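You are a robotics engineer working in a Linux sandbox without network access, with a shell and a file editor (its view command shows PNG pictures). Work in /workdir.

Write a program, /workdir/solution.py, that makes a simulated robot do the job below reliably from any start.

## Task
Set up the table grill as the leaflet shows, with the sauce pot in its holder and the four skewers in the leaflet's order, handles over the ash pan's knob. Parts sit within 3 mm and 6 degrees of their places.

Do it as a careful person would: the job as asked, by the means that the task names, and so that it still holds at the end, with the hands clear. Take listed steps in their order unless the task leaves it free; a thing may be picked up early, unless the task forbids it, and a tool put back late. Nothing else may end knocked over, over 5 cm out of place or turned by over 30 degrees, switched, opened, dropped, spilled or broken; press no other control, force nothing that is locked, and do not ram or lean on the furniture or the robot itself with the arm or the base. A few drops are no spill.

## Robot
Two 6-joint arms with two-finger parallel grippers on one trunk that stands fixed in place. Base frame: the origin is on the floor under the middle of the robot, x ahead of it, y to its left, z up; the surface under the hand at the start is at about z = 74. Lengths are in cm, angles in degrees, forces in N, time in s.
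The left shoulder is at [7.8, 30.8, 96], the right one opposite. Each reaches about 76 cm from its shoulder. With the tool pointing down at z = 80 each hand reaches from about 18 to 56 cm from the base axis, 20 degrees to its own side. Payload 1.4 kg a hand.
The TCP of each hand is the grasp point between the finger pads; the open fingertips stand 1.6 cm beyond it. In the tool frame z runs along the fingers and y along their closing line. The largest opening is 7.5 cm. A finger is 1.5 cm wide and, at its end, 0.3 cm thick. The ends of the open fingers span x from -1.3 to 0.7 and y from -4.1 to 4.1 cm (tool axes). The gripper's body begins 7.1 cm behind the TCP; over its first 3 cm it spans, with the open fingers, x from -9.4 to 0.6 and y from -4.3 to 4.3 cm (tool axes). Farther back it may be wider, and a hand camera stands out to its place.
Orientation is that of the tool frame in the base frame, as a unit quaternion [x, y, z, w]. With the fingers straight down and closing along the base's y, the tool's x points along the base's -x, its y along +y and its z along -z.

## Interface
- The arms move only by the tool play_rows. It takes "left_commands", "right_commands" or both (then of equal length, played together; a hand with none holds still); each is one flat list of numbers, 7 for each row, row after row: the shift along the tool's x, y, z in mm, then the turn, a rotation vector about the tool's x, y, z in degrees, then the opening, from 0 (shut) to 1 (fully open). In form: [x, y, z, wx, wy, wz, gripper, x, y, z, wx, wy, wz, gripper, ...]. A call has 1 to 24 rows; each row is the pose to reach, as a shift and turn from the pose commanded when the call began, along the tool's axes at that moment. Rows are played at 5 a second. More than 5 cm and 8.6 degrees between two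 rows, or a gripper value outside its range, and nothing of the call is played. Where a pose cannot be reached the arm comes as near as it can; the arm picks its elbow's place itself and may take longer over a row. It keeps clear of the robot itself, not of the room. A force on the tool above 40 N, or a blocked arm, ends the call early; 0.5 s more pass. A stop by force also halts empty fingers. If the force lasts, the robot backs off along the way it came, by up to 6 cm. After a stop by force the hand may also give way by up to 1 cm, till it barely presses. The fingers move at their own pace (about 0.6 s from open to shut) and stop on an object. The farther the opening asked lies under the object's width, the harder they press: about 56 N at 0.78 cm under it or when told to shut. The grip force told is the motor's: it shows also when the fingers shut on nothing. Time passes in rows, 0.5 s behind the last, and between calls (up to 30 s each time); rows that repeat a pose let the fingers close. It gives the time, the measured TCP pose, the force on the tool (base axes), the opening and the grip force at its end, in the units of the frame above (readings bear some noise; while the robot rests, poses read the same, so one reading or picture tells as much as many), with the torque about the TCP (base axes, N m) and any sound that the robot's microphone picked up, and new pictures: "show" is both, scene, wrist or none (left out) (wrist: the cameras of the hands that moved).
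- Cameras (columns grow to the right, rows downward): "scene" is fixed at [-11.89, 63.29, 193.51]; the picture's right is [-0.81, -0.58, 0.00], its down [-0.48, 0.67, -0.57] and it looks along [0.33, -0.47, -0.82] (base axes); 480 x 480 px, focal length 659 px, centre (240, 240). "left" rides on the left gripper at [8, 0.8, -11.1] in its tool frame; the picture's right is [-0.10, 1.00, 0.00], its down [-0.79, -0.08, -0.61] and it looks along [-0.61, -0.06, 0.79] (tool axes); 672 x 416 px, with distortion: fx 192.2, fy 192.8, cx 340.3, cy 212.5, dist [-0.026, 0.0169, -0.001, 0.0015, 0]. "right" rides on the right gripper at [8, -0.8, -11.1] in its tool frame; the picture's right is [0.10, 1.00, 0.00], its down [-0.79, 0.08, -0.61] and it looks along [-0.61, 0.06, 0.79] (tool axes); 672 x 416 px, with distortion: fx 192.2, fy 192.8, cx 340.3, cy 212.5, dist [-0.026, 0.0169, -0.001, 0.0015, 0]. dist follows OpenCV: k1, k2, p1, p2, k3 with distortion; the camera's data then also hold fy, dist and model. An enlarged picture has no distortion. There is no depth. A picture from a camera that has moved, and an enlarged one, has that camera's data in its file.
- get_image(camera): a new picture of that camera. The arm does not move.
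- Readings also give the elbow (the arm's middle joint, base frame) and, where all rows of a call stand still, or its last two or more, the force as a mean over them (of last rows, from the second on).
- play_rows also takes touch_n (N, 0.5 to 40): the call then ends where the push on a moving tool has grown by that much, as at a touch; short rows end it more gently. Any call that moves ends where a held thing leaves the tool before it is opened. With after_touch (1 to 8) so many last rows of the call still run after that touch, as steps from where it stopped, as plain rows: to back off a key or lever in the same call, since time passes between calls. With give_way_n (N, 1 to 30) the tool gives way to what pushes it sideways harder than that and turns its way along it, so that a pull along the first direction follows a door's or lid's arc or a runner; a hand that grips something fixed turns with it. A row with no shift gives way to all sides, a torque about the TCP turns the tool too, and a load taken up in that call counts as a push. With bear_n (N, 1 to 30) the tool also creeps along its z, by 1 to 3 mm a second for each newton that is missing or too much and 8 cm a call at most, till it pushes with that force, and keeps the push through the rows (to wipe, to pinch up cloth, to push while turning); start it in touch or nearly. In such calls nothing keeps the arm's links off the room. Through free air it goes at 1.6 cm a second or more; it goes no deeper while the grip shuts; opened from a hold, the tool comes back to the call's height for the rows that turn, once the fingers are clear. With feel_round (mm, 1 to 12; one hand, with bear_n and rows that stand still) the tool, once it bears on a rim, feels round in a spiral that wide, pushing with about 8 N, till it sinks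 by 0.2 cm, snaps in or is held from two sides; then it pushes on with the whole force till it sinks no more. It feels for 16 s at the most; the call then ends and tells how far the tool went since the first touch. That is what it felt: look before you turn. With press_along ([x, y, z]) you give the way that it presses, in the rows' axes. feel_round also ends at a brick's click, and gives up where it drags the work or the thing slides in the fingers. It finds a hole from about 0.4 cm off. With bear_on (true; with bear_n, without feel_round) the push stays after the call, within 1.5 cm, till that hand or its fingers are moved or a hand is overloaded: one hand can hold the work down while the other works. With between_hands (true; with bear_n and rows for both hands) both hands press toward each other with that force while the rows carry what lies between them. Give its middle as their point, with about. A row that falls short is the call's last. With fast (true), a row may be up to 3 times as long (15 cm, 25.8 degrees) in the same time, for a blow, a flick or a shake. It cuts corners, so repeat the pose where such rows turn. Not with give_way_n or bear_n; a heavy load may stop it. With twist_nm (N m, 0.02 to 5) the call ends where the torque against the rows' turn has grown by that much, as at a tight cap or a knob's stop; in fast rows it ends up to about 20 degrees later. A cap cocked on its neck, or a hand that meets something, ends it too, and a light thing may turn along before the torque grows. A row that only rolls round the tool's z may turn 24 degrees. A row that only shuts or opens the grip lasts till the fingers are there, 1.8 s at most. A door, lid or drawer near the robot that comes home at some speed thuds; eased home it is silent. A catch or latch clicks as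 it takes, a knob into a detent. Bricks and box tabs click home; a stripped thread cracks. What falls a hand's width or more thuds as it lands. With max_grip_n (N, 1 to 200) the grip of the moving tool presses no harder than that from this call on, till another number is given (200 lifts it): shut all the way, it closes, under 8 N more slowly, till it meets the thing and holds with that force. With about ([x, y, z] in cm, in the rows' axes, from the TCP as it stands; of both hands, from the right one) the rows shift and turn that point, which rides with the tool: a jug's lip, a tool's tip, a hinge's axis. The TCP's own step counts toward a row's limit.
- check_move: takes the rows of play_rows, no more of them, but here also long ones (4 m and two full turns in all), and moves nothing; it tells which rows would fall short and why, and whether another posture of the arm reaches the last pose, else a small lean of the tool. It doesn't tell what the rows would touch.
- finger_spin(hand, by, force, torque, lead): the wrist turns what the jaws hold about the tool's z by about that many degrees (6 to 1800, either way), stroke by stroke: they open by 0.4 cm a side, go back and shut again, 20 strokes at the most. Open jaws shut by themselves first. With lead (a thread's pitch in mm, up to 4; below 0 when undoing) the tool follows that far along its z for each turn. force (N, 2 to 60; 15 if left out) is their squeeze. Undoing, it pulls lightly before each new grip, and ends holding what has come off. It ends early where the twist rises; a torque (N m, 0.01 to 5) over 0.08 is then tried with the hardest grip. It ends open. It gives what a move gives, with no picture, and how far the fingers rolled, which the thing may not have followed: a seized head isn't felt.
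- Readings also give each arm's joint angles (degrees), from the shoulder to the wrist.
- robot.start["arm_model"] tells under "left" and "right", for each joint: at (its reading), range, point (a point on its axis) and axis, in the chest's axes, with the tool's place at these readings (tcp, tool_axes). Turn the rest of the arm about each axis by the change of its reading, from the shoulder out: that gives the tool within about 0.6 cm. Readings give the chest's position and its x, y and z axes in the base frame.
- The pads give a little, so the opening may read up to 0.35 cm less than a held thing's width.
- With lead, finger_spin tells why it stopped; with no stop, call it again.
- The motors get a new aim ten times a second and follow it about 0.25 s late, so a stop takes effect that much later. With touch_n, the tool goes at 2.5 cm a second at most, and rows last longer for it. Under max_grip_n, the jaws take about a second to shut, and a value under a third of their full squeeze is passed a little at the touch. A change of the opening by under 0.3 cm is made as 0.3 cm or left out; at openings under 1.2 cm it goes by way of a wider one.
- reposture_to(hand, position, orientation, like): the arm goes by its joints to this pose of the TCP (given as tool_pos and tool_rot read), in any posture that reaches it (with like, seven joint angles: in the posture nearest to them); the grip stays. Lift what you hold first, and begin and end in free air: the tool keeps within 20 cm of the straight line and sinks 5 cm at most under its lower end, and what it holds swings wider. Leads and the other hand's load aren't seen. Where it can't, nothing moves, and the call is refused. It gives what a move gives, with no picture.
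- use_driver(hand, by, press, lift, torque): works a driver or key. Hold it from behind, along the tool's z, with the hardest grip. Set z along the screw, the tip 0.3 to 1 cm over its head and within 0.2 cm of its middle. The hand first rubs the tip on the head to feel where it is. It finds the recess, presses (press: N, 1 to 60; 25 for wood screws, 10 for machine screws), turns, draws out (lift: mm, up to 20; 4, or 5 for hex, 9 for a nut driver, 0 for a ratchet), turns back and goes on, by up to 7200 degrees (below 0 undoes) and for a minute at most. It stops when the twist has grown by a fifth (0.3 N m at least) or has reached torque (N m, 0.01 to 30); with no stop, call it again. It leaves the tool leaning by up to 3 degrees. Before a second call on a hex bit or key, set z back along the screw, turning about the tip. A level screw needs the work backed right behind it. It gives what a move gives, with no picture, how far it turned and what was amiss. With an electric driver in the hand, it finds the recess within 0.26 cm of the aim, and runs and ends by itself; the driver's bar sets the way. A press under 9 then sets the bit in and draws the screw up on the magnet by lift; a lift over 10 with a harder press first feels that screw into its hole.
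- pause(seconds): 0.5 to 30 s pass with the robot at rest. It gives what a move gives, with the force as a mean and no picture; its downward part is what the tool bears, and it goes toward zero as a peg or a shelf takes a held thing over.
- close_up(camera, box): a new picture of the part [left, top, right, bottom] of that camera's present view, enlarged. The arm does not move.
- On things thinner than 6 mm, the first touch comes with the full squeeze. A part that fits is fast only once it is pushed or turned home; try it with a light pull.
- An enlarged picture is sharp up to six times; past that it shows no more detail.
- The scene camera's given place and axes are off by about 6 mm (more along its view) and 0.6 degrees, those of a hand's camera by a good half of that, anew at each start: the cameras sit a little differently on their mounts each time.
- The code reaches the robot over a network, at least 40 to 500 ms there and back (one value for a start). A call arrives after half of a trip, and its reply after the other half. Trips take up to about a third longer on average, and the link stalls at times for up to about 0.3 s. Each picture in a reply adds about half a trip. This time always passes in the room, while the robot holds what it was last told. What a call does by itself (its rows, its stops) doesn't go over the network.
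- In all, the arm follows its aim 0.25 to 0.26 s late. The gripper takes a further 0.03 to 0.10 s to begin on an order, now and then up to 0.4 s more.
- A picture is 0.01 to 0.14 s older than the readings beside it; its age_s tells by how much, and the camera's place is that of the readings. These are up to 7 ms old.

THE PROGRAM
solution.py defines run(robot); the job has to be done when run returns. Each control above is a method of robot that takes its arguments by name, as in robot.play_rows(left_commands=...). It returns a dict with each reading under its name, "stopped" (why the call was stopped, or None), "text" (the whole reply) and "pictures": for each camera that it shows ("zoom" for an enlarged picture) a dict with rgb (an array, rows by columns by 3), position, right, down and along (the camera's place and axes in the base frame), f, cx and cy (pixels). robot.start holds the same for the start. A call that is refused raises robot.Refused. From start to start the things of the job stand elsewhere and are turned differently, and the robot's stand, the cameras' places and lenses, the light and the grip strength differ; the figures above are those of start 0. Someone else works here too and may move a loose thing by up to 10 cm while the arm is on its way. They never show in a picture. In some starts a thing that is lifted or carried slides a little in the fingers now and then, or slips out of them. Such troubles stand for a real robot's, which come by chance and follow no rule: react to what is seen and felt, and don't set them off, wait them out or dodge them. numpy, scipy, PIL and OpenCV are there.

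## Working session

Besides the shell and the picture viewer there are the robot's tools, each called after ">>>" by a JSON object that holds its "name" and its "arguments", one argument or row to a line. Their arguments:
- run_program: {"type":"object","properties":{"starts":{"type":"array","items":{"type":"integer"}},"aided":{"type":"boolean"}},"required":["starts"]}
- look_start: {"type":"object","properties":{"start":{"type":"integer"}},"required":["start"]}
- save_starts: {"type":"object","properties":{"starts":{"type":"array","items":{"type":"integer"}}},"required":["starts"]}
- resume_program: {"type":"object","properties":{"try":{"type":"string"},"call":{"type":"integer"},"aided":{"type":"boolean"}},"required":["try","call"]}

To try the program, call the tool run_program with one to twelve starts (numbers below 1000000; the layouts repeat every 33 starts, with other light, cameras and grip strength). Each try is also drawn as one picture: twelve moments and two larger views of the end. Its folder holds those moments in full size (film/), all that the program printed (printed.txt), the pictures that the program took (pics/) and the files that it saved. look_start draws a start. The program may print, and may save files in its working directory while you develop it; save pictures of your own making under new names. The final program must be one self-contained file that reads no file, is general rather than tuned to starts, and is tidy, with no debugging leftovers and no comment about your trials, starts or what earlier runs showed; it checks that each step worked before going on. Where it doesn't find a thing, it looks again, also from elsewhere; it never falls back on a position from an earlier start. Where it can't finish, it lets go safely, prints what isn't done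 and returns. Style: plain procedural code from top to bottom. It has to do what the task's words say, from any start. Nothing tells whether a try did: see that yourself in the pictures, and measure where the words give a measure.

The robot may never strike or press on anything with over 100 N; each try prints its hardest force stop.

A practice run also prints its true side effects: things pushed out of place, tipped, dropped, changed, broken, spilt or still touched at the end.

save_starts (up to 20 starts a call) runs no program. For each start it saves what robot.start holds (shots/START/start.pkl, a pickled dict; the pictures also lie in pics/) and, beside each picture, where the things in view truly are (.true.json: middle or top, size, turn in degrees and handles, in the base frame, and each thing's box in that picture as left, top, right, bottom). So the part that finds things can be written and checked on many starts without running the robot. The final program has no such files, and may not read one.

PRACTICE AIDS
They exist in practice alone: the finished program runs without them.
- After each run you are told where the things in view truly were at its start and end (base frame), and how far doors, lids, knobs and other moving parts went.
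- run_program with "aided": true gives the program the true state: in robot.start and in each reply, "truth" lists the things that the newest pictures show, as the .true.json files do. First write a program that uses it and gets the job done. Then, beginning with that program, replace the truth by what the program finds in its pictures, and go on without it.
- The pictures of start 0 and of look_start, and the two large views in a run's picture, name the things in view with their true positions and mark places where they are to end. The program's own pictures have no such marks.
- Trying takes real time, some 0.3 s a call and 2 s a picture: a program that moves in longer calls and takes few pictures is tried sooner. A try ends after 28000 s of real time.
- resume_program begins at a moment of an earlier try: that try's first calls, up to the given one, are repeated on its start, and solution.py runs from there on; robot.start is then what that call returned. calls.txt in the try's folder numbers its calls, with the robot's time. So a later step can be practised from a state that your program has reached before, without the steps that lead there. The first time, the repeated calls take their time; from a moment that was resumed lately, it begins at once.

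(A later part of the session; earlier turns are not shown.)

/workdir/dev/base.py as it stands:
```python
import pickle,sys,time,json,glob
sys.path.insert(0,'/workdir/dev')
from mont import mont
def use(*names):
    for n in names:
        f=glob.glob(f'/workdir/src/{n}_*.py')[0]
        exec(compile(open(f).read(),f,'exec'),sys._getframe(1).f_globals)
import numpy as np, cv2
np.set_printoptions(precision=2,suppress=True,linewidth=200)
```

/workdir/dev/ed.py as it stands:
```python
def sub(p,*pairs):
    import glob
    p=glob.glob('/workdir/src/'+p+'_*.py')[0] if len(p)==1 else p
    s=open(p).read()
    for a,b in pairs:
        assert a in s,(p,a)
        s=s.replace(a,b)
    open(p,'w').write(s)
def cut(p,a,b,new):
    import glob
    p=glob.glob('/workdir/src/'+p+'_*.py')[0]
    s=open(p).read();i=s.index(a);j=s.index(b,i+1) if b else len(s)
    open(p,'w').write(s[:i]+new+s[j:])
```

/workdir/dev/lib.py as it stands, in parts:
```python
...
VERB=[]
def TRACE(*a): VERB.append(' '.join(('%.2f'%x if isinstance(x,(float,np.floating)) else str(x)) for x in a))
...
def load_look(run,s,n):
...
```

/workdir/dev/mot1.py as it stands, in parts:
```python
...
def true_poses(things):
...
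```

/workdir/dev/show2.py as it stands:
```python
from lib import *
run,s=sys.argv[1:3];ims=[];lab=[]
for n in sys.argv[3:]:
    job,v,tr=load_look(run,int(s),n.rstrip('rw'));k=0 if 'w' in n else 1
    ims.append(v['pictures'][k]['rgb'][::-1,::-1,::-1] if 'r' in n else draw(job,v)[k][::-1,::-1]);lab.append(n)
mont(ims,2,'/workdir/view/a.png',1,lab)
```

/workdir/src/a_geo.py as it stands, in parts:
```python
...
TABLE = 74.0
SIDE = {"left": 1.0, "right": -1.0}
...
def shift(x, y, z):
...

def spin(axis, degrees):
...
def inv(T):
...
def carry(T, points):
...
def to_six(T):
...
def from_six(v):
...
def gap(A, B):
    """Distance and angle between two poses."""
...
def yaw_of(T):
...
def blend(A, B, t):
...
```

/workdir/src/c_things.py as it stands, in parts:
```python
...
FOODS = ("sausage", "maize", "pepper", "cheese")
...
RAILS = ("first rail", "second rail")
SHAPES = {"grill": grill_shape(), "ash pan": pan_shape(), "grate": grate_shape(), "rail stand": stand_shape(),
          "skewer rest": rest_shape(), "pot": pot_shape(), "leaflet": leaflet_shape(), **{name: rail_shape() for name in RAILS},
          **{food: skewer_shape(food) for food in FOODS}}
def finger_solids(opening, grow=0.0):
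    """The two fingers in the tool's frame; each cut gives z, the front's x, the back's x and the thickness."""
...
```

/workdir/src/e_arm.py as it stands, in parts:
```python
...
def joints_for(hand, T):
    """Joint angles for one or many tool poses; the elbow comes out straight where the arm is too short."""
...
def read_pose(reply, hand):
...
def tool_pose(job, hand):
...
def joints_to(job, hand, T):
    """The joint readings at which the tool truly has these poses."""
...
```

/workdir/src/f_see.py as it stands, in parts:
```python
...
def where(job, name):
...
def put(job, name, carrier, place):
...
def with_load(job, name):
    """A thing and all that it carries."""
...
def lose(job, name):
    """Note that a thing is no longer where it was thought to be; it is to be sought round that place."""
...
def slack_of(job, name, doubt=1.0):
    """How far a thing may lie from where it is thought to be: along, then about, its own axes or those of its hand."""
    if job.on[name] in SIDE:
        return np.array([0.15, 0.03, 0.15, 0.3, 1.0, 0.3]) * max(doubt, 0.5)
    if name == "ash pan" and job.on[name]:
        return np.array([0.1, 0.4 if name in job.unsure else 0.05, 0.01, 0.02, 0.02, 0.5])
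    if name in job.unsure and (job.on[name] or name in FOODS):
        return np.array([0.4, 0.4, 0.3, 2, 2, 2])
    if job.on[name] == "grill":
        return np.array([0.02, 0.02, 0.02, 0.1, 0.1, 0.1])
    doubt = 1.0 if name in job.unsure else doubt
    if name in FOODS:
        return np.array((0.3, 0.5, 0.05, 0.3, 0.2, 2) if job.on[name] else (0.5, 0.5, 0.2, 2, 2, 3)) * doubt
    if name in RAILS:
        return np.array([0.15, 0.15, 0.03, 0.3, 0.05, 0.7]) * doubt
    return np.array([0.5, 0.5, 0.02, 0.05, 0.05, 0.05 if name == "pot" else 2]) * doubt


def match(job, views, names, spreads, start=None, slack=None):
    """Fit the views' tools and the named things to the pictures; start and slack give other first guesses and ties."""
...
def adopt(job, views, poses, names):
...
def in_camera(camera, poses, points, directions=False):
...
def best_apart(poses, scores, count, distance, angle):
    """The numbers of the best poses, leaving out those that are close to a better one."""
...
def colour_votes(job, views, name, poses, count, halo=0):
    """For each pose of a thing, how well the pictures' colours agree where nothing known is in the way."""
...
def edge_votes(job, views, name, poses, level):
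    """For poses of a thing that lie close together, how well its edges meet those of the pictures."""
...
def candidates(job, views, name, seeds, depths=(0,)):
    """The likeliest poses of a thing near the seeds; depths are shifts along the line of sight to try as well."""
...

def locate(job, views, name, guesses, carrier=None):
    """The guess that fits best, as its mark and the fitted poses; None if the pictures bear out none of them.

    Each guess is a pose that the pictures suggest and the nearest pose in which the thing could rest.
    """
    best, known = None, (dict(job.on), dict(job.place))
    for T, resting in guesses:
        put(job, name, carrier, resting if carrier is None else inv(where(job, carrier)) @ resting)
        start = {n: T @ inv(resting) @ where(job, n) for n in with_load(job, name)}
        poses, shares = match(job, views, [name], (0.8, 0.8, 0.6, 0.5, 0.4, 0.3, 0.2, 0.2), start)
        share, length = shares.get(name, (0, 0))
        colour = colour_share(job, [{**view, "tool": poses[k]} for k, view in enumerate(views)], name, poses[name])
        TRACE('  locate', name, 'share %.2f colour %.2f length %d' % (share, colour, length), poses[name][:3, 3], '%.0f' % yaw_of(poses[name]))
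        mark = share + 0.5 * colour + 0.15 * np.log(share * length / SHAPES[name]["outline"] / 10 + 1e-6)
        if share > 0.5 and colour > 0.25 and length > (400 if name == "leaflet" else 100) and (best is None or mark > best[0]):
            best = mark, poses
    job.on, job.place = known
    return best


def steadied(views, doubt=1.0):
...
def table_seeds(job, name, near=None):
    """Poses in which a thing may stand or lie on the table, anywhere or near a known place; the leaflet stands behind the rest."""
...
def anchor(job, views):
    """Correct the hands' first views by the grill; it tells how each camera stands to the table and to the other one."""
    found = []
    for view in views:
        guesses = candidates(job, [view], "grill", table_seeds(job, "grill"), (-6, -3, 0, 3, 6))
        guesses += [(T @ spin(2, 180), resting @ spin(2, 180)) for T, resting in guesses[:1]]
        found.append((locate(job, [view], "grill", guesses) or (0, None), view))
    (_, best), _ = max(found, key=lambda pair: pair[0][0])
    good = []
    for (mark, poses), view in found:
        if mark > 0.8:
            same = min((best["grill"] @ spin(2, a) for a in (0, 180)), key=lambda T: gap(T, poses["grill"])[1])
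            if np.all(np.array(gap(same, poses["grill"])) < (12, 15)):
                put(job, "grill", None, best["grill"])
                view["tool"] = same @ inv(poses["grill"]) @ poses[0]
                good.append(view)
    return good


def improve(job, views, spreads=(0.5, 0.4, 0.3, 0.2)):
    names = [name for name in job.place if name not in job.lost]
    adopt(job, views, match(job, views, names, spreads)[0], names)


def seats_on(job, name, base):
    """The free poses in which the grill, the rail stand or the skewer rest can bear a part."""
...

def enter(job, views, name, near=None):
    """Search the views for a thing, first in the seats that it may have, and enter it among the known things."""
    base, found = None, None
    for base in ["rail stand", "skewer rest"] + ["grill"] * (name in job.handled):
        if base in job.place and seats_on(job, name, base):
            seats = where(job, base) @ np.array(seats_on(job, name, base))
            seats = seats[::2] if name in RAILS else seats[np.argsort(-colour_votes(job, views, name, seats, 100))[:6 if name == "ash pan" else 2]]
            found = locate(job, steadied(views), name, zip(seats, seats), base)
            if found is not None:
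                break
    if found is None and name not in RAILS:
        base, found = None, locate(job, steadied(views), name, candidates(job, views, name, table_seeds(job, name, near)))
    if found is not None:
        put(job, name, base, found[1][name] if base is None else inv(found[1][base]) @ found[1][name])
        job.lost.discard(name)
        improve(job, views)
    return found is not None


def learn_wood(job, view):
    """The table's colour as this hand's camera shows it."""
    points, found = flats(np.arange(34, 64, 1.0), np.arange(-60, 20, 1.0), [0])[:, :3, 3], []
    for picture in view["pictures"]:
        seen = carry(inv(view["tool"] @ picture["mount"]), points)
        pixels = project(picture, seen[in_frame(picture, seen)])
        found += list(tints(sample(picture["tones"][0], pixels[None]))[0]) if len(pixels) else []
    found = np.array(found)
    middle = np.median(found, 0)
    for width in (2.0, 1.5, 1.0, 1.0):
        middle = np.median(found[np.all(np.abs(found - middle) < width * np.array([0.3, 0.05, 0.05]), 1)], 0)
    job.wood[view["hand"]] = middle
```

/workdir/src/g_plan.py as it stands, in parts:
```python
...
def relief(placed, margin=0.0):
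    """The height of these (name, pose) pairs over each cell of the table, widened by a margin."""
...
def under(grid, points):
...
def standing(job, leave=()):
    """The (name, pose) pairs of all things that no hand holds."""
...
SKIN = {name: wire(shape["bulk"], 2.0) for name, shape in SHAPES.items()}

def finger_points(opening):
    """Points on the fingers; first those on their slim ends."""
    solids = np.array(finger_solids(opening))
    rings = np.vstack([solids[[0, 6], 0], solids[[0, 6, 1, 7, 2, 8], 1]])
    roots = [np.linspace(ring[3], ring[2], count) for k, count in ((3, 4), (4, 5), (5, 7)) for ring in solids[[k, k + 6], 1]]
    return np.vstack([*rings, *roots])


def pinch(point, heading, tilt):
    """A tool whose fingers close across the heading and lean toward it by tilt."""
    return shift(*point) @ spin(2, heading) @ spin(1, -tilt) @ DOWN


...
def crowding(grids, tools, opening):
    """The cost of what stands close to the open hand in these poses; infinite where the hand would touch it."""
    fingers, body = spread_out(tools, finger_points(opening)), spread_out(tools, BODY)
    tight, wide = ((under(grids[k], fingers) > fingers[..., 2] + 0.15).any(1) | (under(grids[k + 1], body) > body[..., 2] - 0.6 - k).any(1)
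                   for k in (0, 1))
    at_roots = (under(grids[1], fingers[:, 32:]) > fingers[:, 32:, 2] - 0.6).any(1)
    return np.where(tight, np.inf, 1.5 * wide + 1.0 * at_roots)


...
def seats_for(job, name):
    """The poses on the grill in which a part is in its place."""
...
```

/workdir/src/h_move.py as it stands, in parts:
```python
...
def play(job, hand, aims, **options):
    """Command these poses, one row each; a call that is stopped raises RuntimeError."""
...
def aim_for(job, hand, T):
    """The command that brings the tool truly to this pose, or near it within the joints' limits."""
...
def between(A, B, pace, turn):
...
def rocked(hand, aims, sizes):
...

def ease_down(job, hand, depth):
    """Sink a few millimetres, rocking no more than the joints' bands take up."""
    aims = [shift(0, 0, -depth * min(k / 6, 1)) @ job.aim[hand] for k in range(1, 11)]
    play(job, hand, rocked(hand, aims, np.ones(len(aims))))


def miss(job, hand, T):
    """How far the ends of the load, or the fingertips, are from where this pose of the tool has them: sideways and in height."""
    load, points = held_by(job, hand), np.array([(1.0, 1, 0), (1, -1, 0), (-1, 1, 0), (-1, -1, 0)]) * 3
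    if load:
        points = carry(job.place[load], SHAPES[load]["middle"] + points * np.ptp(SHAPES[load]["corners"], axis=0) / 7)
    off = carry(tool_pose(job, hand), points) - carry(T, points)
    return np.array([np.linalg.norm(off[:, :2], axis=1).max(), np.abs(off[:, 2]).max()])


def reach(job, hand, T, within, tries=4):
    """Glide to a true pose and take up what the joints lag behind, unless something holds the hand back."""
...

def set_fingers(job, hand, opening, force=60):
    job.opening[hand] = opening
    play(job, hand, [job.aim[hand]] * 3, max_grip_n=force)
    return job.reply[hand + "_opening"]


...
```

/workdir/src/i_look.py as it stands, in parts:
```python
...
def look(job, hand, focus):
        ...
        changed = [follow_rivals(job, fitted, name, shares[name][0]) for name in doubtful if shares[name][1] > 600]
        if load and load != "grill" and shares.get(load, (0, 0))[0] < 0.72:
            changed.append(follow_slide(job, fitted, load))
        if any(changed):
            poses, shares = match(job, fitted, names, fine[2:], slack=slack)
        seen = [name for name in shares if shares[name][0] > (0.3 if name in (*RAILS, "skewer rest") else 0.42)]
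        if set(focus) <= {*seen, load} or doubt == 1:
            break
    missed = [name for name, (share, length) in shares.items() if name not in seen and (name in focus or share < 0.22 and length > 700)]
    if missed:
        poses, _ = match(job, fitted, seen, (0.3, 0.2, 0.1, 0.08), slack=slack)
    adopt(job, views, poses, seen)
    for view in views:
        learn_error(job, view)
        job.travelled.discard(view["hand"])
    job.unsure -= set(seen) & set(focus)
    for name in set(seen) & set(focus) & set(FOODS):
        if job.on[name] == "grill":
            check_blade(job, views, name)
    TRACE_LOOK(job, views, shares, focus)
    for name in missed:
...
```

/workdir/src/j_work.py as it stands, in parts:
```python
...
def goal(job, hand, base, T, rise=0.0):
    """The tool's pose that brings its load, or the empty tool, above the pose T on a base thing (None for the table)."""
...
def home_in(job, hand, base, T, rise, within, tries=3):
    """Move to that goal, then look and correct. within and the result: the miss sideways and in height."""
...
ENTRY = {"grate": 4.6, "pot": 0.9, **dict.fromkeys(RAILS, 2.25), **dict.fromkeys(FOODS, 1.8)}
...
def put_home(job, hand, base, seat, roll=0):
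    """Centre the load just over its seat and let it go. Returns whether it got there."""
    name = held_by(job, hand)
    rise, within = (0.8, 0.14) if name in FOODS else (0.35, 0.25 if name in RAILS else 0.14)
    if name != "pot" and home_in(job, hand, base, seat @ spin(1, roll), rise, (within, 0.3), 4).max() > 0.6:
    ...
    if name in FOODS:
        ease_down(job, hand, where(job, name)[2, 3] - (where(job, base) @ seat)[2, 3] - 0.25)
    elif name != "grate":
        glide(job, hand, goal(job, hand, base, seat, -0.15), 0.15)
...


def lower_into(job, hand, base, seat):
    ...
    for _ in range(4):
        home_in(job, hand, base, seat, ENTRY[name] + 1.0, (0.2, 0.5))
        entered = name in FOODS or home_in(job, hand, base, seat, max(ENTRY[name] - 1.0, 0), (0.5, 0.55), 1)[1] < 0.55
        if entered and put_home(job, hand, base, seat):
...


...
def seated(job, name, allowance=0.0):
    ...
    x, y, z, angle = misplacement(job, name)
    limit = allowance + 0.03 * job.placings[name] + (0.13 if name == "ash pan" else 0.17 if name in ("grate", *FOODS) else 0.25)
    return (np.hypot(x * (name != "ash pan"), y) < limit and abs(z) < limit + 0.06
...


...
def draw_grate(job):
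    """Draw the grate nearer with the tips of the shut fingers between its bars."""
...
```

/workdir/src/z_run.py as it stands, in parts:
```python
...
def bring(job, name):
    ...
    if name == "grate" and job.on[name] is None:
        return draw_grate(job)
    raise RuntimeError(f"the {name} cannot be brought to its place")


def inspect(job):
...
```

```bash
cd /workdir/dev; sed -n '/bring second rail/,/look 57/p' ../runs/030_start20/trace.txt | head -40 | cut -c1-150; cat > /tmp/t.py <<'E'
from lib import *
for n in (54,55,56,58,72):
    job,v,tr=load_look(30,20,n)
    h='left';seat=nearest=min(seats_for(job,'second rail'),key=lambda s:gap(where(job,'grill')@s,where(job,'second rail'))[1]+gap(where(job,'grill')@s,where(job,'second rail'))[0])
    T=goal(job,h,'grill',seat,3.25)
    print(n,'read',v['joints'],'goal',joints_to(job,h,T),'aim',joints_for(h,job.aim[h]),v['tool'][:3,3], 'other',tool_pose(job,'right')[:3,3])
print(job.reply['text'])
job,v,tr=load_look(30,20,56);print(job.reply['text'])
E
./py /tmp/t.py
```

```text
[305 721 786] bring second rail 1.50 left 16 True
[309 732 793]   register 0 0.82 [-0.56  0.28 -0.22  0.56 -1.1   0.56]
[309 732 793] look 50 l corr 0.55 1.2 *secon 0.73/2105 
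[310 738 797]   reach [0.16 0.05] [ 0.1  -0.12 -0.05]
[312 738 799] look 51 l corr 0.07 0.1 *secon 0.60/2451 
[312 738 799] home second rail None 3.60 [0.16 0.04]
[313 744 802]   reach [0.34 0.24] [-0.29 -0.14 -0.2 ]
[314 748 804]   reach [0.16 0.07] [ 0.15 -0.01  0.05]
[316 748 806] look 52 l corr 0.13 0.2 *secon 0.57/3239 
[316 748 806] home second rail None 0 [0.27 0.07]
[317 752 809]   reach [0.12 0.1 ] [0.09 0.07 0.08]
[319 752 811] look 53 l corr 0.08 0.1 *secon 0.61/2992 
[319 752 811] home second rail None 0 [0.1 0.1]
[320 754 813] closed second rail 0.26 [ 0.11  0.06  0.01 -0.16  0.21  0.11]
[328 772 837]   register 3 0.59 [ 0.51  0.3   0.31  0.42  0.77 -0.87]
[328 772 838] look 54 lr corr 0.64 1.2 *grill 0.70/5288 *secon 0.48/3448 maize 0.41/642 peppe 0.41/522 skewe 0.33/784 sausa 0.44/454 chees 0.50/586  |
[329 778 845]   reach [1.41 1.59] [-0.84  0.97 -0.97]
[332 778 849] look 55 lr corr 0.06 0.2 *grill 0.75/5617 *secon 0.51/3530 peppe 0.46/454 skewe 0.32/525 sausa 0.49/311  | second rail true [-1.46  4.92
[332 778 849] home grill second rail 3.25 [1.43 1.49]
[333 784 856]   reach [1.45 1.52] [-0.77  1.07 -0.89]
[336 784 860] look 56 lr corr 0.08 0.0 *grill 0.75/5622 *secon 0.52/3548 peppe 0.45/490 skewe 0.32/535 sausa 0.49/312  | second rail true [-1.46  4.92
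[336 784 860] home grill second rail 3.25 [1.43 1.43]
[337 789 866]   reach [1.39 1.36] [-0.8   0.98 -0.74]
[340 789 870] look 57 lr corr 0.04 0.1 *grill 0.76/5632 *secon 0.55/3548 peppe 0.45/501 skewe 0.33/540  | second rail true [-1.46  4.92 12.4 ] err [ 0
[394 872 1017] bring second rail 2.73 left 16 True
[399 878 1027]   register 3 0.67 [-0.13 -0.15  0.03  0.35 -0.04  0.08]
[399 878 1028] look 71 lr corr 0.18 0.3 *grill 0.76/5081 *secon 0.63/3206 peppe 0.43/611 skewe 0.45/1105 sausa 0.45/458 chees 0.44/466  | second rail 
[400 886 1035]   reach [0.32 0.35] [ 0.17 -0.24  0.24]
[401 890 1038]   reach [0.05 0.11] [ 0.04 -0.03  0.08]
[404 890 1042] look 72 lr corr 0.09 0.1 *grill 0.79/5625 *secon 0.63/3486 peppe 0.47/557 skewe 0.31/479 sausa 0.49/360  | second rail true [ 0.    5.2
[404 890 1042] home grill second rail 3.25 [0.14 0.11]
[405 896 1048]   reach [0.02 0.12] [-0.01  0.    0.12]
[408 896 1052] look 73 lr corr 0.08 0.1 *grill 0.78/5760 *secon 0.64/3504  | second rail true [-0.02  4.99 11.4 ] err [ 0.03 -0.06  0.02] yaw -1.1 til
[408 896 1052] home grill second rail 1.25 [0.08 0.22]
[409 902 1058]   reach [0.08 0.03] [-0.07 -0.04  0.02]
[412 902 1062] look 74 lr corr 0.03 0.1 *grill 0.79/6379 *secon 0.66/3470  | second rail true [-0.02  4.99 10.3 ] err [ 0.04 -0.02  0.1 ] yaw -1.0 til
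[412 902 1062] home grill second rail 0.35 [0.04 0.06]
[420 918 1080] look 75 lr corr 0.11 0.2 *grill 0.80/5361 *secon 0.76/3352 peppe 0.40/375 sausa 0.40/531 chees 0.39/595  | second rail true [-0.02  4.9
[420 918 1080] done second rail [0.08 0.01 0.01 0.41]
[420 918 1080] STATE second rail
54 read [44.8 50.8 54.9 34.9 80.7 -7.3] goal [45.09 50.36 59.15 28.41 80.54 -7.43] aim [44.8 50.8 54.9 34.9 80.7 -7.3] [ 46.91 -14.23  90.16] other [ 29.79 -45.53 103.14]
55 read [45.1 50.3 59.8 31.2 80.9 -7.4] goal [45.11 50.53 59.01 28.45 80.46 -7.32] aim [45.09 50.36 59.15 28.41 80.54 -7.43] [ 46.34 -13.97  88.31] other [ 29.79 -45.55 103.15]
56 read [45.  50.4 59.6 31.4 80.8 -7.3] goal [45.07 50.67 58.82 28.62 80.5  -7.29] aim [45.11 50.53 59.01 28.45 80.46 -7.32] [ 46.35 -13.96  88.36] other [ 29.79 -45.56 103.17]
58 read [45.  51.5 61.5 28.9 80.7 -7.2] goal [45.1  50.7  58.7  28.67 80.46 -7.09] aim [45.08 51.61 61.63 24.84 80.47 -7.23] [ 46.26 -13.91  86.51] other [ 29.77 -45.57 103.18]
72 read [44.8 50.6 58.8 28.5 79.9 -7.1] goal [44.91 50.51 59.11 28.38 79.96 -7.08] aim [44.83 50.63 58.85 28.56 79.96 -7.12] [ 47.16 -15.1   89.33] other [ 29.7  -45.61 103.21]
t: 889.9
left_tool_pos: [47.07, -14.16, 89.6]
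left_tool_rot: [0.436, 0.822, -0.194, 0.311]
left_force: [0.0, -0.1, -2.7]
left_ft_torque: [0.06, 0.01, -0.03]
left_opening: 0.26
left_gripper_force: 55.8
left_joint angles: [44.8, 50.6, 0.0, 58.8, 28.5, 79.9, -7.1]
left_elbow: [21.89, 14.19, 112.8]
right_tool_pos: [29.04, -45.06, 103.16]
right_tool_rot: [-0.194, 0.951, 0.017, 0.241]
right_force: [0.8, 0.0, -0.7]
right_ft_torque: [-0.03, -0.02, -0.04]
right_opening: 7.51
right_gripper_force: 0.0
right_joint angles: [-39.2, -9.3, 0.0, 101.8, 70.5, 67.5, -58.9]
right_elbow: [4.2, -28.6, 122.1]
left joints allow a turn about the tool's z of: [110.0, -120.0]
chest position: [0.01, -0.0, 95.99]
chest axes: [[1.0, 0.0, 0.0], [0.0, 1.0, 0.0], [0.0, 0.0, 1.0]]
t: 783.6
left_tool_pos: [46.18, -13.18, 88.72]
left_tool_rot: [0.438, 0.833, -0.179, 0.288]
left_force: [-5.3, 4.7, -4.0]
left_ft_torque: [0.02, -0.04, 0.0]
left_opening: 0.26
left_gripper_force: 56.3
left_joint angles: [45.0, 50.4, 0.0, 59.6, 31.4, 80.8, -7.3]
left_elbow: [21.81, 14.17, 112.79]
right_tool_pos: [29.08, -45.12, 103.13]
right_tool_rot: [-0.194, 0.951, 0.016, 0.24]
right_force: [0.3, -0.3, 0.8]
right_ft_torque: [-0.02, 0.01, -0.04]
right_opening: 7.51
right_gripper_force: 0.2
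right_joint angles: [-39.1, -9.2, 0.0, 101.8, 70.4, 67.6, -58.8]
right_elbow: [4.29, -28.61, 122.1]
left joints allow a turn about the tool's z of: [110.0, -120.0]
chest position: [0.01, -0.0, 95.99]
chest axes: [[1.0, 0.0, 0.0], [0.0, 1.0, 0.0], [0.0, 0.0, 1.0]]
```

```bash
cd /workdir/runs; for f in 0*/trace.txt; do grep -n "TROUBLE.*left the tool" $f | while IFS=: read n rest; do c=$(head -$n $f | grep closed | tail -1 | cut -c1-40); echo "$f | $c | $(echo $rest | cut -c1-75)"; done; done; ls -d 02[5-9]* 03* | wc -l; grep -c SLID 02[5-9]*/trace.txt 030*/trace.txt | grep -v ":0"
```

```text
022_start24/trace.txt | [135 402 409] closed ash pan 3.54 [ 0.04 | [138 411 419] TROUBLE the left arm was stopped: stopped in row 6 (left hand
023_start14/trace.txt | [465 1207 1070] closed grate 3.96 [ 0.09 | [497 1303 1161] TROUBLE the left arm was stopped: stopped in row 22 (left h
023_start24/trace.txt | [443 1131 1129] closed maize 1.50 [-0.14 | [444 1136 1132] TROUBLE the right arm was stopped: stopped in row 16 (right
023_start28/trace.txt | [237 614 664] closed ash pan 3.55 [ 0.06 | [240 624 674] TROUBLE the left arm was stopped: stopped in row 8 (left hand
026_start24/trace.txt | [191 484 485] closed grate 0.78 [-0.23 - | [194 494 495] TROUBLE the left arm was stopped: stopped in row 5 (left hand
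027_start21/trace.txt | [573 1201 1259] closed cheese 1.50 [-0.1 | [574 1208 1266] TROUBLE the right arm was stopped: stopped in row 24 (right
027_start28/trace.txt | [192 483 570] closed ash pan 3.55 [ 0.07 | [193 486 574] TROUBLE the left arm was stopped: stopped in row 11 (left han
028_start7/trace.txt | [522 1090 1122] closed pepper 1.48 [-0.1 | [523 1093 1125] TROUBLE the right arm was stopped: stopped in row 13 (right
030_start15/trace.txt | [502 1093 1176] closed cheese 1.48 [-0.1 | [505 1102 1184] TROUBLE the right arm was stopped: stopped in row 5 (right 
030_start19/trace.txt | [420 933 1015] closed maize 1.47 [0.12 0 | [423 942 1025] TROUBLE the right arm was stopped: stopped in row 6 (right h
39
026_start14/trace.txt:1
026_start24/trace.txt:9
026_start28/trace.txt:6
027_start21/trace.txt:2
027_start27/trace.txt:5
027_start28/trace.txt:13
027_start29/trace.txt:5
027_start31/trace.txt:1
027_start6/trace.txt:5
027_start8/trace.txt:3
028_start16/trace.txt:1
028_start22/trace.txt:2
028_start27/trace.txt:3
028_start28/trace.txt:3
028_start3/trace.txt:2
028_start7/trace.txt:4
028_start9/trace.txt:3
030_start10/trace.txt:2
030_start15/trace.txt:2
030_start19/trace.txt:1
030_start20/trace.txt:2
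030_start23/trace.txt:2
030_start61/trace.txt:1
```

```bash
cd /workdir/dev; ./py show2.py 30 19 72r 73 75 78; ./py - <<'E'
from lib import *
for n in (72,73,75,77,78):
    job,v,tr=load_look(30,19,n)
    W=true_poses(tr);print(n,[ (t['centre'],t['tilt'],t.get('turn',t.get('yaw'))) for t in tr if 'maize' in t['name']], to_six(inv(job.place['skewer rest'])@where(job,'maize')))
E
```

```text
72 [([51.6, -12.7, 77.3], 0, -98.0)] [-7.25 -0.06  3.34  0.22  0.01  0.12]
73 [([50.8, -12.6, 79.3], 30, -93.0)] [-8.8   0.89  1.81 -1.57  1.12 -4.17]
75 [([50.8, -12.6, 79.3], 30, -93.0)] [-7.49 -0.14  3.97 -8.11 -0.74 -0.49]
77 [([51.0, -12.5, 77.3], 0, -100.0)] [-7.48 -0.04  3.96 -8.11 -0.73 -0.41]
78 [([51.0, -12.5, 77.3], 0, -100.0)] [-7.22 -0.69  3.31  0.21  0.   -1.26]
```

View /workdir/view/a.png

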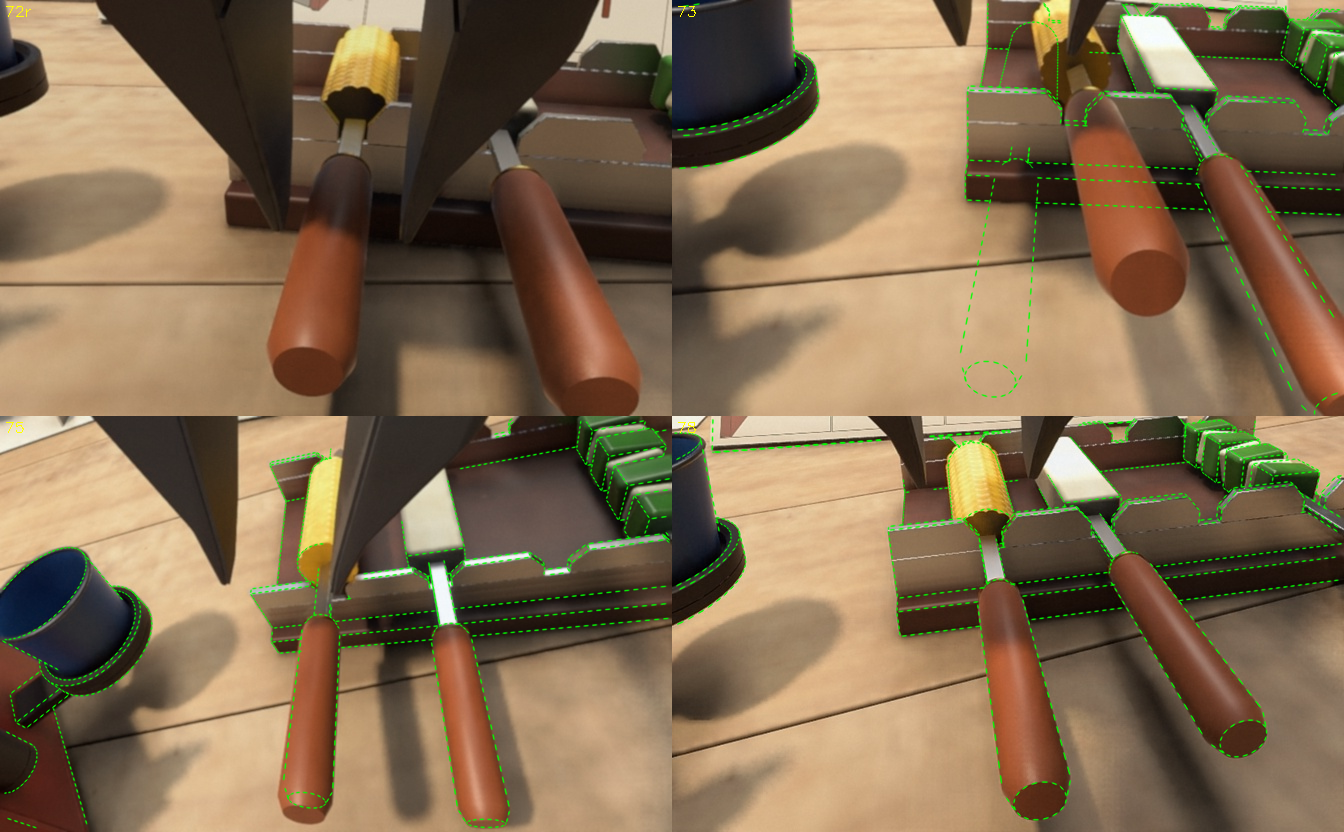

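```bash
cd /workdir/dev; cat > /tmp/e.py <<'E'
from ed import *
cut('g','def finger_points(','def pinch(','''def finger_points(opening):
    """Points on the fingers, whose backs count as running straight from tip to root."""
    solids, points = np.array(finger_solids(opening)), []
    for inner, _, back, front in np.vstack([solids[[0, 6], 0], solids[:, 1]]):
        back[0] = np.interp(back[2], (-6.9, 1.55), (-10, -0.65))
        points += [inner, *np.linspace(front, back, int((front[0] - back[0]) / 1.3) + 2)]
    return np.array(points)


''')
sub('g',('''    at_roots = (under(grids[1], fingers[:, 32:]) > fingers[:, 32:, 2] - 0.6).any(1)
    return np.where(tight, np.inf, 1.5 * wide + 1.0 * at_roots)''','''    return np.where(tight, np.inf, 2.0 * wide)'''))
cut('h','def ease_down(','def miss(','')
sub('h',('''def set_fingers(''','''def ease(job, hand, T):
    """Move a few millimetres to a true pose, rocking hardly more than the joints' bands take up."""
    for _ in range(4):
        aim = aim_for(job, hand, T) @ inv(read_pose(job.reply, hand)) @ job.aim[hand]
        aims = [blend(job.aim[hand], aim, min(k / 5, 1)) for k in range(1, 11)]
        play(job, hand, rocked(hand, aims, np.linspace(1.1, 0.9, 10)))
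        TRACE('  ease', miss(job, hand, T), (tool_pose(job, hand)[:3, 3] - T[:3, 3]) @ where(job, "grill")[:3, :3])
        if np.all(miss(job, hand, T) < (0.1, 0.15)):
            break


def set_fingers('''))
sub('j',('''        ease_down(job, hand, where(job, name)[2, 3] - (where(job, base) @ seat)[2, 3] - 0.25)
''','''        ease(job, hand, goal(job, hand, base, seat @ spin(1, roll), 0.3))
'''),('''        home_in(job, hand, base, seat, ENTRY[name] + 1.0, (0.2, 0.5))
        entered''','''        if miss(job, hand, goal(job, hand, base, seat))[0] > 0.7:
            reach(job, hand, goal(job, hand, base, seat, ENTRY[name] + 3.2), (0.4, 0.6), 2)
        if home_in(job, hand, base, seat, ENTRY[name] + 1.0, (0.2, 0.5))[0] > 0.7:
            continue
        entered'''),('(0.13 if name == "ash pan" else 0.17 if name in ("grate", *FOODS) else 0.25)','(0.13 if name == "ash pan" else 0.17 if name in ("grate", *FOODS) else 0.21)'))
sub('i',('''    missed = [name for name, (share, length) in shares.items() if name not in seen and (name in focus or share < 0.22 and length > 700)]
''','''    wanted = {*focus, *(job.on[name] for name in focus if name not in seen)}
    missed = [name for name, (share, length) in shares.items() if name not in seen and (name in wanted or share < 0.22 and length > 700)]
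'''),('''    adopt(job, views, poses, seen)
''','''    near = {*focus, *(job.on[name] for name in focus)}
    adopt(job, views, poses, [name for name in seen if name in near or job.on[name] == "grill" or plainly_seen(*shares[name])])
'''))
sub('f',('''def improve(job, views, spreads=(0.5, 0.4, 0.3, 0.2)):
    names = [name for name in job.place if name not in job.lost]
    adopt(job, views, match(job, views, names, spreads)[0], names)
''','''def plainly_seen(share, length):
    """Whether enough of a thing's edges are matched to trust its fitted pose; a mere glimpse may fit in the wrong place."""
    return share > 0.5 and length > 600


def improve(job, views, spreads=(0.5, 0.4, 0.3, 0.2)):
    poses, shares = match(job, views, [name for name in job.place if name not in job.lost], spreads)
    adopt(job, views, poses, [name for name in shares if plainly_seen(*shares[name])])
'''),('''    if name in job.unsure and (job.on[name] or name in FOODS):
''','''    if name in job.unsure and (job.on[name] or name in FOODS) or job.on[name] is None and job.place[name][2, 2] < 0.998:
'''),('''def locate(job''','''def propped_candidates(job, views, name, near):
    """The likeliest poses near a place for a fallen thing that leans on what stands there."""
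    leans = [spin(0, a) for a in (-32, -16, 0, 16, 32)] if name in FOODS else [spin(axis, a) for axis in (0, 1) for a in (-24, -9, 9, 24)]
    seeds = np.concatenate([table_seeds(job, name, near) @ lean for lean in leans])
    points = in_camera(np.eye(4), seeds, SKIN[name][::2])
    ground = under(relief(standing(job, [name, *job.lost])), points)
    lift = (ground - points[..., 2]).max(1, keepdims=True)
    seeds[:, 2, 3] += lift[:, 0]
    seeds = seeds[np.any((ground > TABLE + 0.1) & (points[..., 2] + lift < ground + 1.5), 1)]
    seeds = seeds[np.argsort(-colour_votes(job, views, name, seeds, 16))[:4000]]
    rng, middle, found = np.random.default_rng(0), shift(*SHAPES[name]["middle"]), []
    for T in seeds[best_apart(seeds, colour_votes(job, views, name, seeds, 100), 8, 2.5, 18)]:
        for size, level in ((1.0, 2), (0.7, 2), (0.5, 2), (0.35, 1), (0.2, 1)):
            steps = rng.normal(0, size, (301, 6)) * [1, 1, 1, 7, 7 * (name not in FOODS), 7] * (np.arange(301) != 150)[:, None]
            poses = T @ middle @ np.array([from_six(step) for step in steps]) @ inv(middle)
            votes = 2 * edge_votes(job, views, name, poses, level) + colour_votes(job, views, name, poses, 60)
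            T = poses[votes.argmax()]
        found.append((votes.max(), T))
    return [(T, T) for _, T in sorted(found, key=lambda trial: -trial[0])[:3]]


def locate(job'''))
cut('f','def enter(','def learn_wood(','''def enter(job, views, name, near=None):
    """Search the views for a thing and enter it among the known things: in the seats that it may have, on the table and,
    once it has been handled, leaning on others."""
    trials, steady = [], steadied(views)
    for base in ["rail stand", "skewer rest"] + ["grill"] * (name in job.handled):
        if base in job.place and seats_on(job, name, base) and not trials:
            seats = where(job, base) @ np.array(seats_on(job, name, base))
            seats = seats[::2] if name in RAILS else seats[np.argsort(-colour_votes(job, views, name, seats, 100))[:6 if name == "ash pan" else 2]]
            trials += locate(job, steady, name, zip(seats, seats), base)
    fallen = name in job.handled and near is not None and name in ("ash pan", "grate", *FOODS)
    if name not in RAILS and (not trials or fallen and max(trial.share for trial in trials) < 0.7):
        trials += locate(job, steady, name, candidates(job, views, name, table_seeds(job, name, near)))
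    if fallen and not any(trial.share > 0.7 for trial in trials):
        trials += locate(job, steady, name, propped_candidates(job, views, name, near))
    if trials:
        best = max(trials, key=lambda trial: trial.mark)
        put(job, name, best.base, best.poses[name] if best.base is None else inv(best.poses[best.base]) @ best.poses[name])
        job.lost.discard(name)
        improve(job, views)
    return bool(trials)


''')
sub('f',('''    """The guess that fits best, as its mark and the fitted poses; None if the pictures bear out none of them.
''','''    """The guesses that the pictures bear out, each with its mark and the fitted poses.
'''),('best, known = None, (dict(job.on), dict(job.place))','trials, known = [], (dict(job.on), dict(job.place))'),
(''' and (best is None or mark > best[0]):
            best = mark, poses
    job.on, job.place = known
    return best''',''':
            trials.append(SimpleNamespace(mark=mark, share=share, poses=poses, base=carrier))
    job.on, job.place = known
    return trials'''),
('''        found.append((locate(job, [view], "grill", guesses) or (0, None), view))
''','''        found.append((max([(t.mark, t.poses) for t in locate(job, [view], "grill", guesses)] + [(0, None)], key=lambda pair: pair[0]), view))
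'''))
sub('z',('''        return draw_grate(job)
    raise''','''        return draw_grate(job)
    if job.on[name] not in ("grill", *SIDE):
        job.lost.update(with_load(job, job.on[name] or name))
    raise'''))
E
./py /tmp/e.py; cat > /tmp/t.py <<'E'
from lib import *
for n in (73,74,75):
    job,v,tr=load_look(30,19,n)
    t=[t for t in tr if 'maize' in t['name']][0]
    lose(job,'maize');VERB.clear();t0=time.time()
    r=enter(job,[v],'maize',job.place['maize'])
    print('\n'.join(VERB));T=where(job,'maize');print(n,r,job.on['maize'],carry(T,SHAPES['maize']['middle']),np.degrees(np.arcsin(T[2,1])),yaw_of(T),'true',t['centre'],t['tilt'],time.time()-t0)
E
./py /tmp/t.py
```

```text
  locate maize share 0.23 colour 0.16 length 1397 [ 55.93 -13.51  77.22] -100
  locate maize share 0.41 colour 0.00 length 672 [ 55.73 -13.51  77.21] 81
  locate maize share 0.00 colour 0.00 length 0 [40.39 15.07 85.76] -58
  locate maize share 0.00 colour 0.00 length 0 [42.95 11.01 85.74] -58
  locate maize share 0.34 colour 0.05 length 2258 [47.94 -4.98 75.46] 0
  locate maize share 0.43 colour 0.03 length 1357 [ 45.31 -22.43  75.46] 161
  locate maize share 0.17 colour 0.11 length 363 [ 64.88 -15.82  75.4 ] -123
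  locate maize share 0.84 colour 0.44 length 1311 [ 54.46 -13.36  78.71] -98
  locate maize share 0.52 colour 0.53 length 1025 [ 56.87 -13.8   77.37] -97
  locate maize share 0.48 colour 0.55 length 1025 [ 57.65 -13.92  77.03] -95
73 True None [ 51.08 -12.85  79.22] -11.202754810901535 -98.09798946328264 true [50.8, -12.6, 79.3] 30 1.482973337173462
  locate maize share 0.57 colour 0.67 length 978 [ 55.66 -13.43  77.42] -97
  locate maize share 0.47 colour 0.00 length 614 [ 55.69 -13.36  77.22] 81
  locate maize share 0.43 colour 0.04 length 1671 [49.47 -4.47 75.28] -3
  locate maize share 0.33 colour 0.05 length 1313 [52.82 -5.73 75.48] -33
  locate maize share 0.39 colour 0.04 length 1318 [ 44.51 -26.55  75.41] 159
  locate maize share 0.83 colour 0.66 length 1096 [ 54.67 -13.23  78.32] -98
  locate maize share 0.81 colour 0.68 length 1119 [ 54.97 -13.29  78.2 ] -97
  locate maize share 0.59 colour 0.75 length 1037 [ 56.52 -13.51  76.99] -97
74 True None [ 51.25 -12.75  78.98] -9.887066363723179 -97.75600077249818 true [50.8, -12.6, 79.3] 30 1.3841350078582764
  locate maize share 0.48 colour 0.63 length 1121 [ 55.36 -12.95  77.25] -100
  locate maize share 0.55 colour 0.00 length 442 [ 56.14 -13.14  77.27] 79
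  locate maize share 0.28 colour 0.00 length 89 [40.57 14.92 85.67] -58
  locate maize share 0.31 colour 0.00 length 236 [42.74 10.96 85.69] -58
  locate maize share 0.46 colour 0.04 length 948 [35.99 -7.65 75.38] 76
  locate maize share 0.44 colour 0.04 length 1071 [37.79 -7.8  75.41] 74
  locate maize share 0.45 colour 0.02 length 1018 [ 47.84 -24.73  75.32] 171
  locate maize share 0.59 colour 0.75 length 1075 [ 55.71 -12.69  76.65] -104
  locate maize share 0.72 colour 0.72 length 1111 [ 55.12 -13.02  77.72] -99
  locate maize share 0.64 colour 0.78 length 669 [ 58.39 -12.66  75.25] -101
75 True None [ 51.54 -12.55  78.58] -7.954255363245116 -98.58085629750268 true [50.8, -12.6, 79.3] 30 1.5105764865875244
```

```bash
cd /workdir/dev; cat > x_drop.py <<'E'
# development only: drop parts once, to practise the recovery
_pick=pick; _dropped=set(); _rng=[None]
MOST_STEPS,MOST_SETBACKS=110,30
def pick(job,hand,name,grasp):
    _pick(job,hand,name,grasp)
    if _rng[0] is None: _rng[0]=np.random.default_rng(int(abs(job.robot.start['left_tool_pos'][0])*1000))
    r=_rng[0]
    if name in _dropped or name in RAILS or name=='pot': return
    _dropped.add(name)
    if r.random()<(0.75 if name in FOODS else 0.4):
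        d=np.r_[r.normal(0,2.0,2),r.uniform(0,6)]
        play(job,hand,between(job.aim[hand],shift(0,0,d[2])@job.aim[hand],1.5,5)+between(shift(0,0,d[2])@job.aim[hand],shift(*d)@job.aim[hand]@spin(2,r.normal(0,8)),1.5,5))
        TRACE('TEXT DROP',name,d)
        set_fingers(job,hand,job.grasp[hand]['width']+1.5)
        lose(job,name)
        raise RuntimeError('dropped '+name)
E
time ./py sim.py j0 2>&1 | cut -c1-200
```

```text
0.0 park:ash p drag3 park:grate | 1 10 1 2 3 0 0 0 0 0
1.0 park:ash p drag5 | 0 2 1 1 3 0 0 0 0
2.0 drag9 pull 0.67 left [   7.63   -3.96    1.54 -148.73   55.73   51.21] [-7.88  1.39  0.  ] | 2 inf 2 1 3 0 0 0 0 0
3.0 park:pot park:ash p drag13 | 0 1 1 1 1 0 0 0 0
4.0 park:pot park:ash p drag15 | 0 2 3 3 0 0 0 0 0
5.0 park:pot drag3 | 3 1 1 2 0 0 0 0 0
6.0 park:ash p drag5 | 1 3 1 1 1 0 0 0 0
7.0 park:pot drag13 drag5 | 3 4 1 3 0 0 0 0 0
8.0 park:ash p drag14 | 3 1 1 1 0 0 0 0 0
9.0 park:ash p drag5 | 3 4 1 1 0 0 0 0 0
10.0 park:pot drag5 pull 0.01 left [   9.32   -3.75    1.6  -163.1    38.48   43.7 ] [-7.52  2.74  0.  ] | 3 inf 2 1 3 0 0 0 0 0
11.0 park:pot park:ash p drag8 pull 3.50 left [ -5.77   4.24   1.46  70.46 119.22 -29.19] [-10.   0.   0.] park:grate | 3 inf 15 1 1 3 3 0 0 0 0
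12.0 park:pot park:maize park:grate drag13 | 2 1 0 1 1 0 1 0 0
13.0 park:ash p drag9 | 1 2 1 1 1 0 0 0 0
14.0 park:pot drag13 drag6 pull 4.02 left [ -0.05   4.46   1.41 126.41  40.83 -28.22] [-12.   0.   0.] | 3 inf 3 1 1 0 0 0 0 0
15.0 park:pot park:maize drag3 | 1 1 1 1 0 1 0 1 0
16.0 park:pot park:grate | 2 9 1 1 1 0 0 0 0 0
17.0 park:ash p drag11 | 0 1 1 1 0 0 2 0 0
18.0 park:ash p drag5 park:grate | 0 6 0 2 3 1 0 0 0 0
19.0 park:ash p drag7 | 1 1 0 0 1 0 1 0 1
20.0 park:ash p drag7 | 1 5 1 2 0 0 0 0 0
21.0 drag5 park:ash p pull 1.17 left [  3.94   4.03   1.54 139.73  69.52 -48.11] [-7.66  6.43  0.  ] | 8 1 inf 2 1 3 2 0 0 0 0
22.0 drag19 drag6 pull 0.20 left [ -9.49   3.89   1.54  39.77 137.25 -13.69] [-5.64  2.05  0.  ] | 0 inf 2 2 3 1 0 0 0 0
23.0 park:ash p drag13 | 3 1 1 1 0 0 2 0 0
24.0 park:ash p park:grate drag9 | 0 0 0 1 1 1 1 1 1
25.0 park:pot drag3 | 1 3 1 1 0 0 0 0 0
26.0 park:ash p drag5 pull 2.86 left [   9.55   -3.75    1.54 -163.61   23.69   56.34] [-9.85  1.74  0.  ] | 3 inf 2 1 3 0 0 0 0 0
27.0 park:ash p drag14 | 0 1 1 1 0 0 0 0 0
28.0 park:ash p park:grate drag9 park:maize | 1 3 0 1 0 1 7 1 3 0
29.0 park:pot park:ash p park:maize drag7 | 0 1 1 1 0 0 0 0 0
30.0 park:ash p drag7 | 1 1 1 1 5 0 0 0 0
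31.0 park:pot park:ash p drag5 pull 0.26 left [   7.47   -3.81    1.6  -154.76   56.34   41.47] [-10.   0.   0.] | 3 inf 1 1 1 0 0 0 0 0
32.0 park:pot drag3 pull 0.26 left [  7.44   3.84   1.6  149.87  64.92 -40.16] [-7.66  6.43  0.  ] | 3 inf 1 1 2 0 0 0 0 0
real	3m25.386s
user	6m25.736s
sys	0m6.740s
```

```bash
cd /workdir && ls src dev && wc -l src/* && cat dev/x_drop.py && cat dev/build.py
```

```text
dev:
__pycache__
base.py
build.py
cal.pkl
cal.py
cal2.py
cal3.pkl
cal3.py
col.py
cons.py
det.py
dims.py
dims2.py
drift.py
e1.py
e2.py
e3.py
ed.py
errs.py
exp_pull.py
exp_rail.py
fin.py
fing.py
hy.py
judge.py
k0.py
kin.py
lay.py
lay2.py
lays.pkl
lean.py
lib.py
mklay.py
mkres.py
mont.py
mot0.py
mot1.py
plan.py
py
sheet.py
show.py
show2.py
show3.py
sim.py
skstat.py
src_bak1
src_bak2
src_bak3
src_bak4
src_bak5
src_bak6
t.py
top.py
tr.sh
trace.py
v1.py
v2.py
v3.py
v4.py
v5.py
v6.py
x_body.py
x_dith.py
x_drop.py
x_hyst.py
x_survey.py

src:
a_geo.py
b_shape.py
c_things.py
d_fit.py
e_arm.py
f_see.py
g_plan.py
h_move.py
i_look.py
j_work.py
z_run.py
    75 src/a_geo.py
    80 src/b_shape.py
   118 src/c_things.py
   214 src/d_fit.py
    92 src/e_arm.py
   337 src/f_see.py
   344 src/g_plan.py
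   164 src/h_move.py
   313 src/i_look.py
   350 src/j_work.py
   170 src/z_run.py
  2257 total
# development only: drop parts once, to practise the recovery
_pick=pick; _dropped=set(); _rng=[None]
MOST_STEPS,MOST_SETBACKS=110,30
def pick(job,hand,name,grasp):
    _pick(job,hand,name,grasp)
    if _rng[0] is None: _rng[0]=np.random.default_rng(int(abs(job.robot.start['left_tool_pos'][0])*1000))
    r=_rng[0]
    if name in _dropped or name in RAILS or name=='pot': return
    _dropped.add(name)
    if r.random()<(0.75 if name in FOODS else 0.4):
        d=np.r_[r.normal(0,2.0,2),r.uniform(0,6)]
        play(job,hand,between(job.aim[hand],shift(0,0,d[2])@job.aim[hand],1.5,5)+between(shift(0,0,d[2])@job.aim[hand],shift(*d)@job.aim[hand]@spin(2,r.normal(0,8)),1.5,5))
        TRACE('TEXT DROP',name,d)
        set_fingers(job,hand,job.grasp[hand]['width']+1.5)
        lose(job,name)
        raise RuntimeError('dropped '+name)
import glob,sys,re
final='final' in sys.argv
parts=[open(f).read().strip('\n') for f in sorted(glob.glob('/workdir/src/*.py'))]
extra=[a for a in sys.argv[1:] if a.endswith('.py')]
s='\n\n\n'.join(parts)+'\n'
if final: s=''.join(l for l in s.splitlines(True) if 'TRACE' not in l)
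else: s+='\n\n'+open('/workdir/dev/trace.py').read()+''.join('\n'+open(f).read() for f in extra)
s=re.sub(r'\n{4,}','\n\n\n',s)
compile(s,'s','exec');open('/workdir/solution.py','w').write(s);print(len(s.splitlines()),'lines')
```

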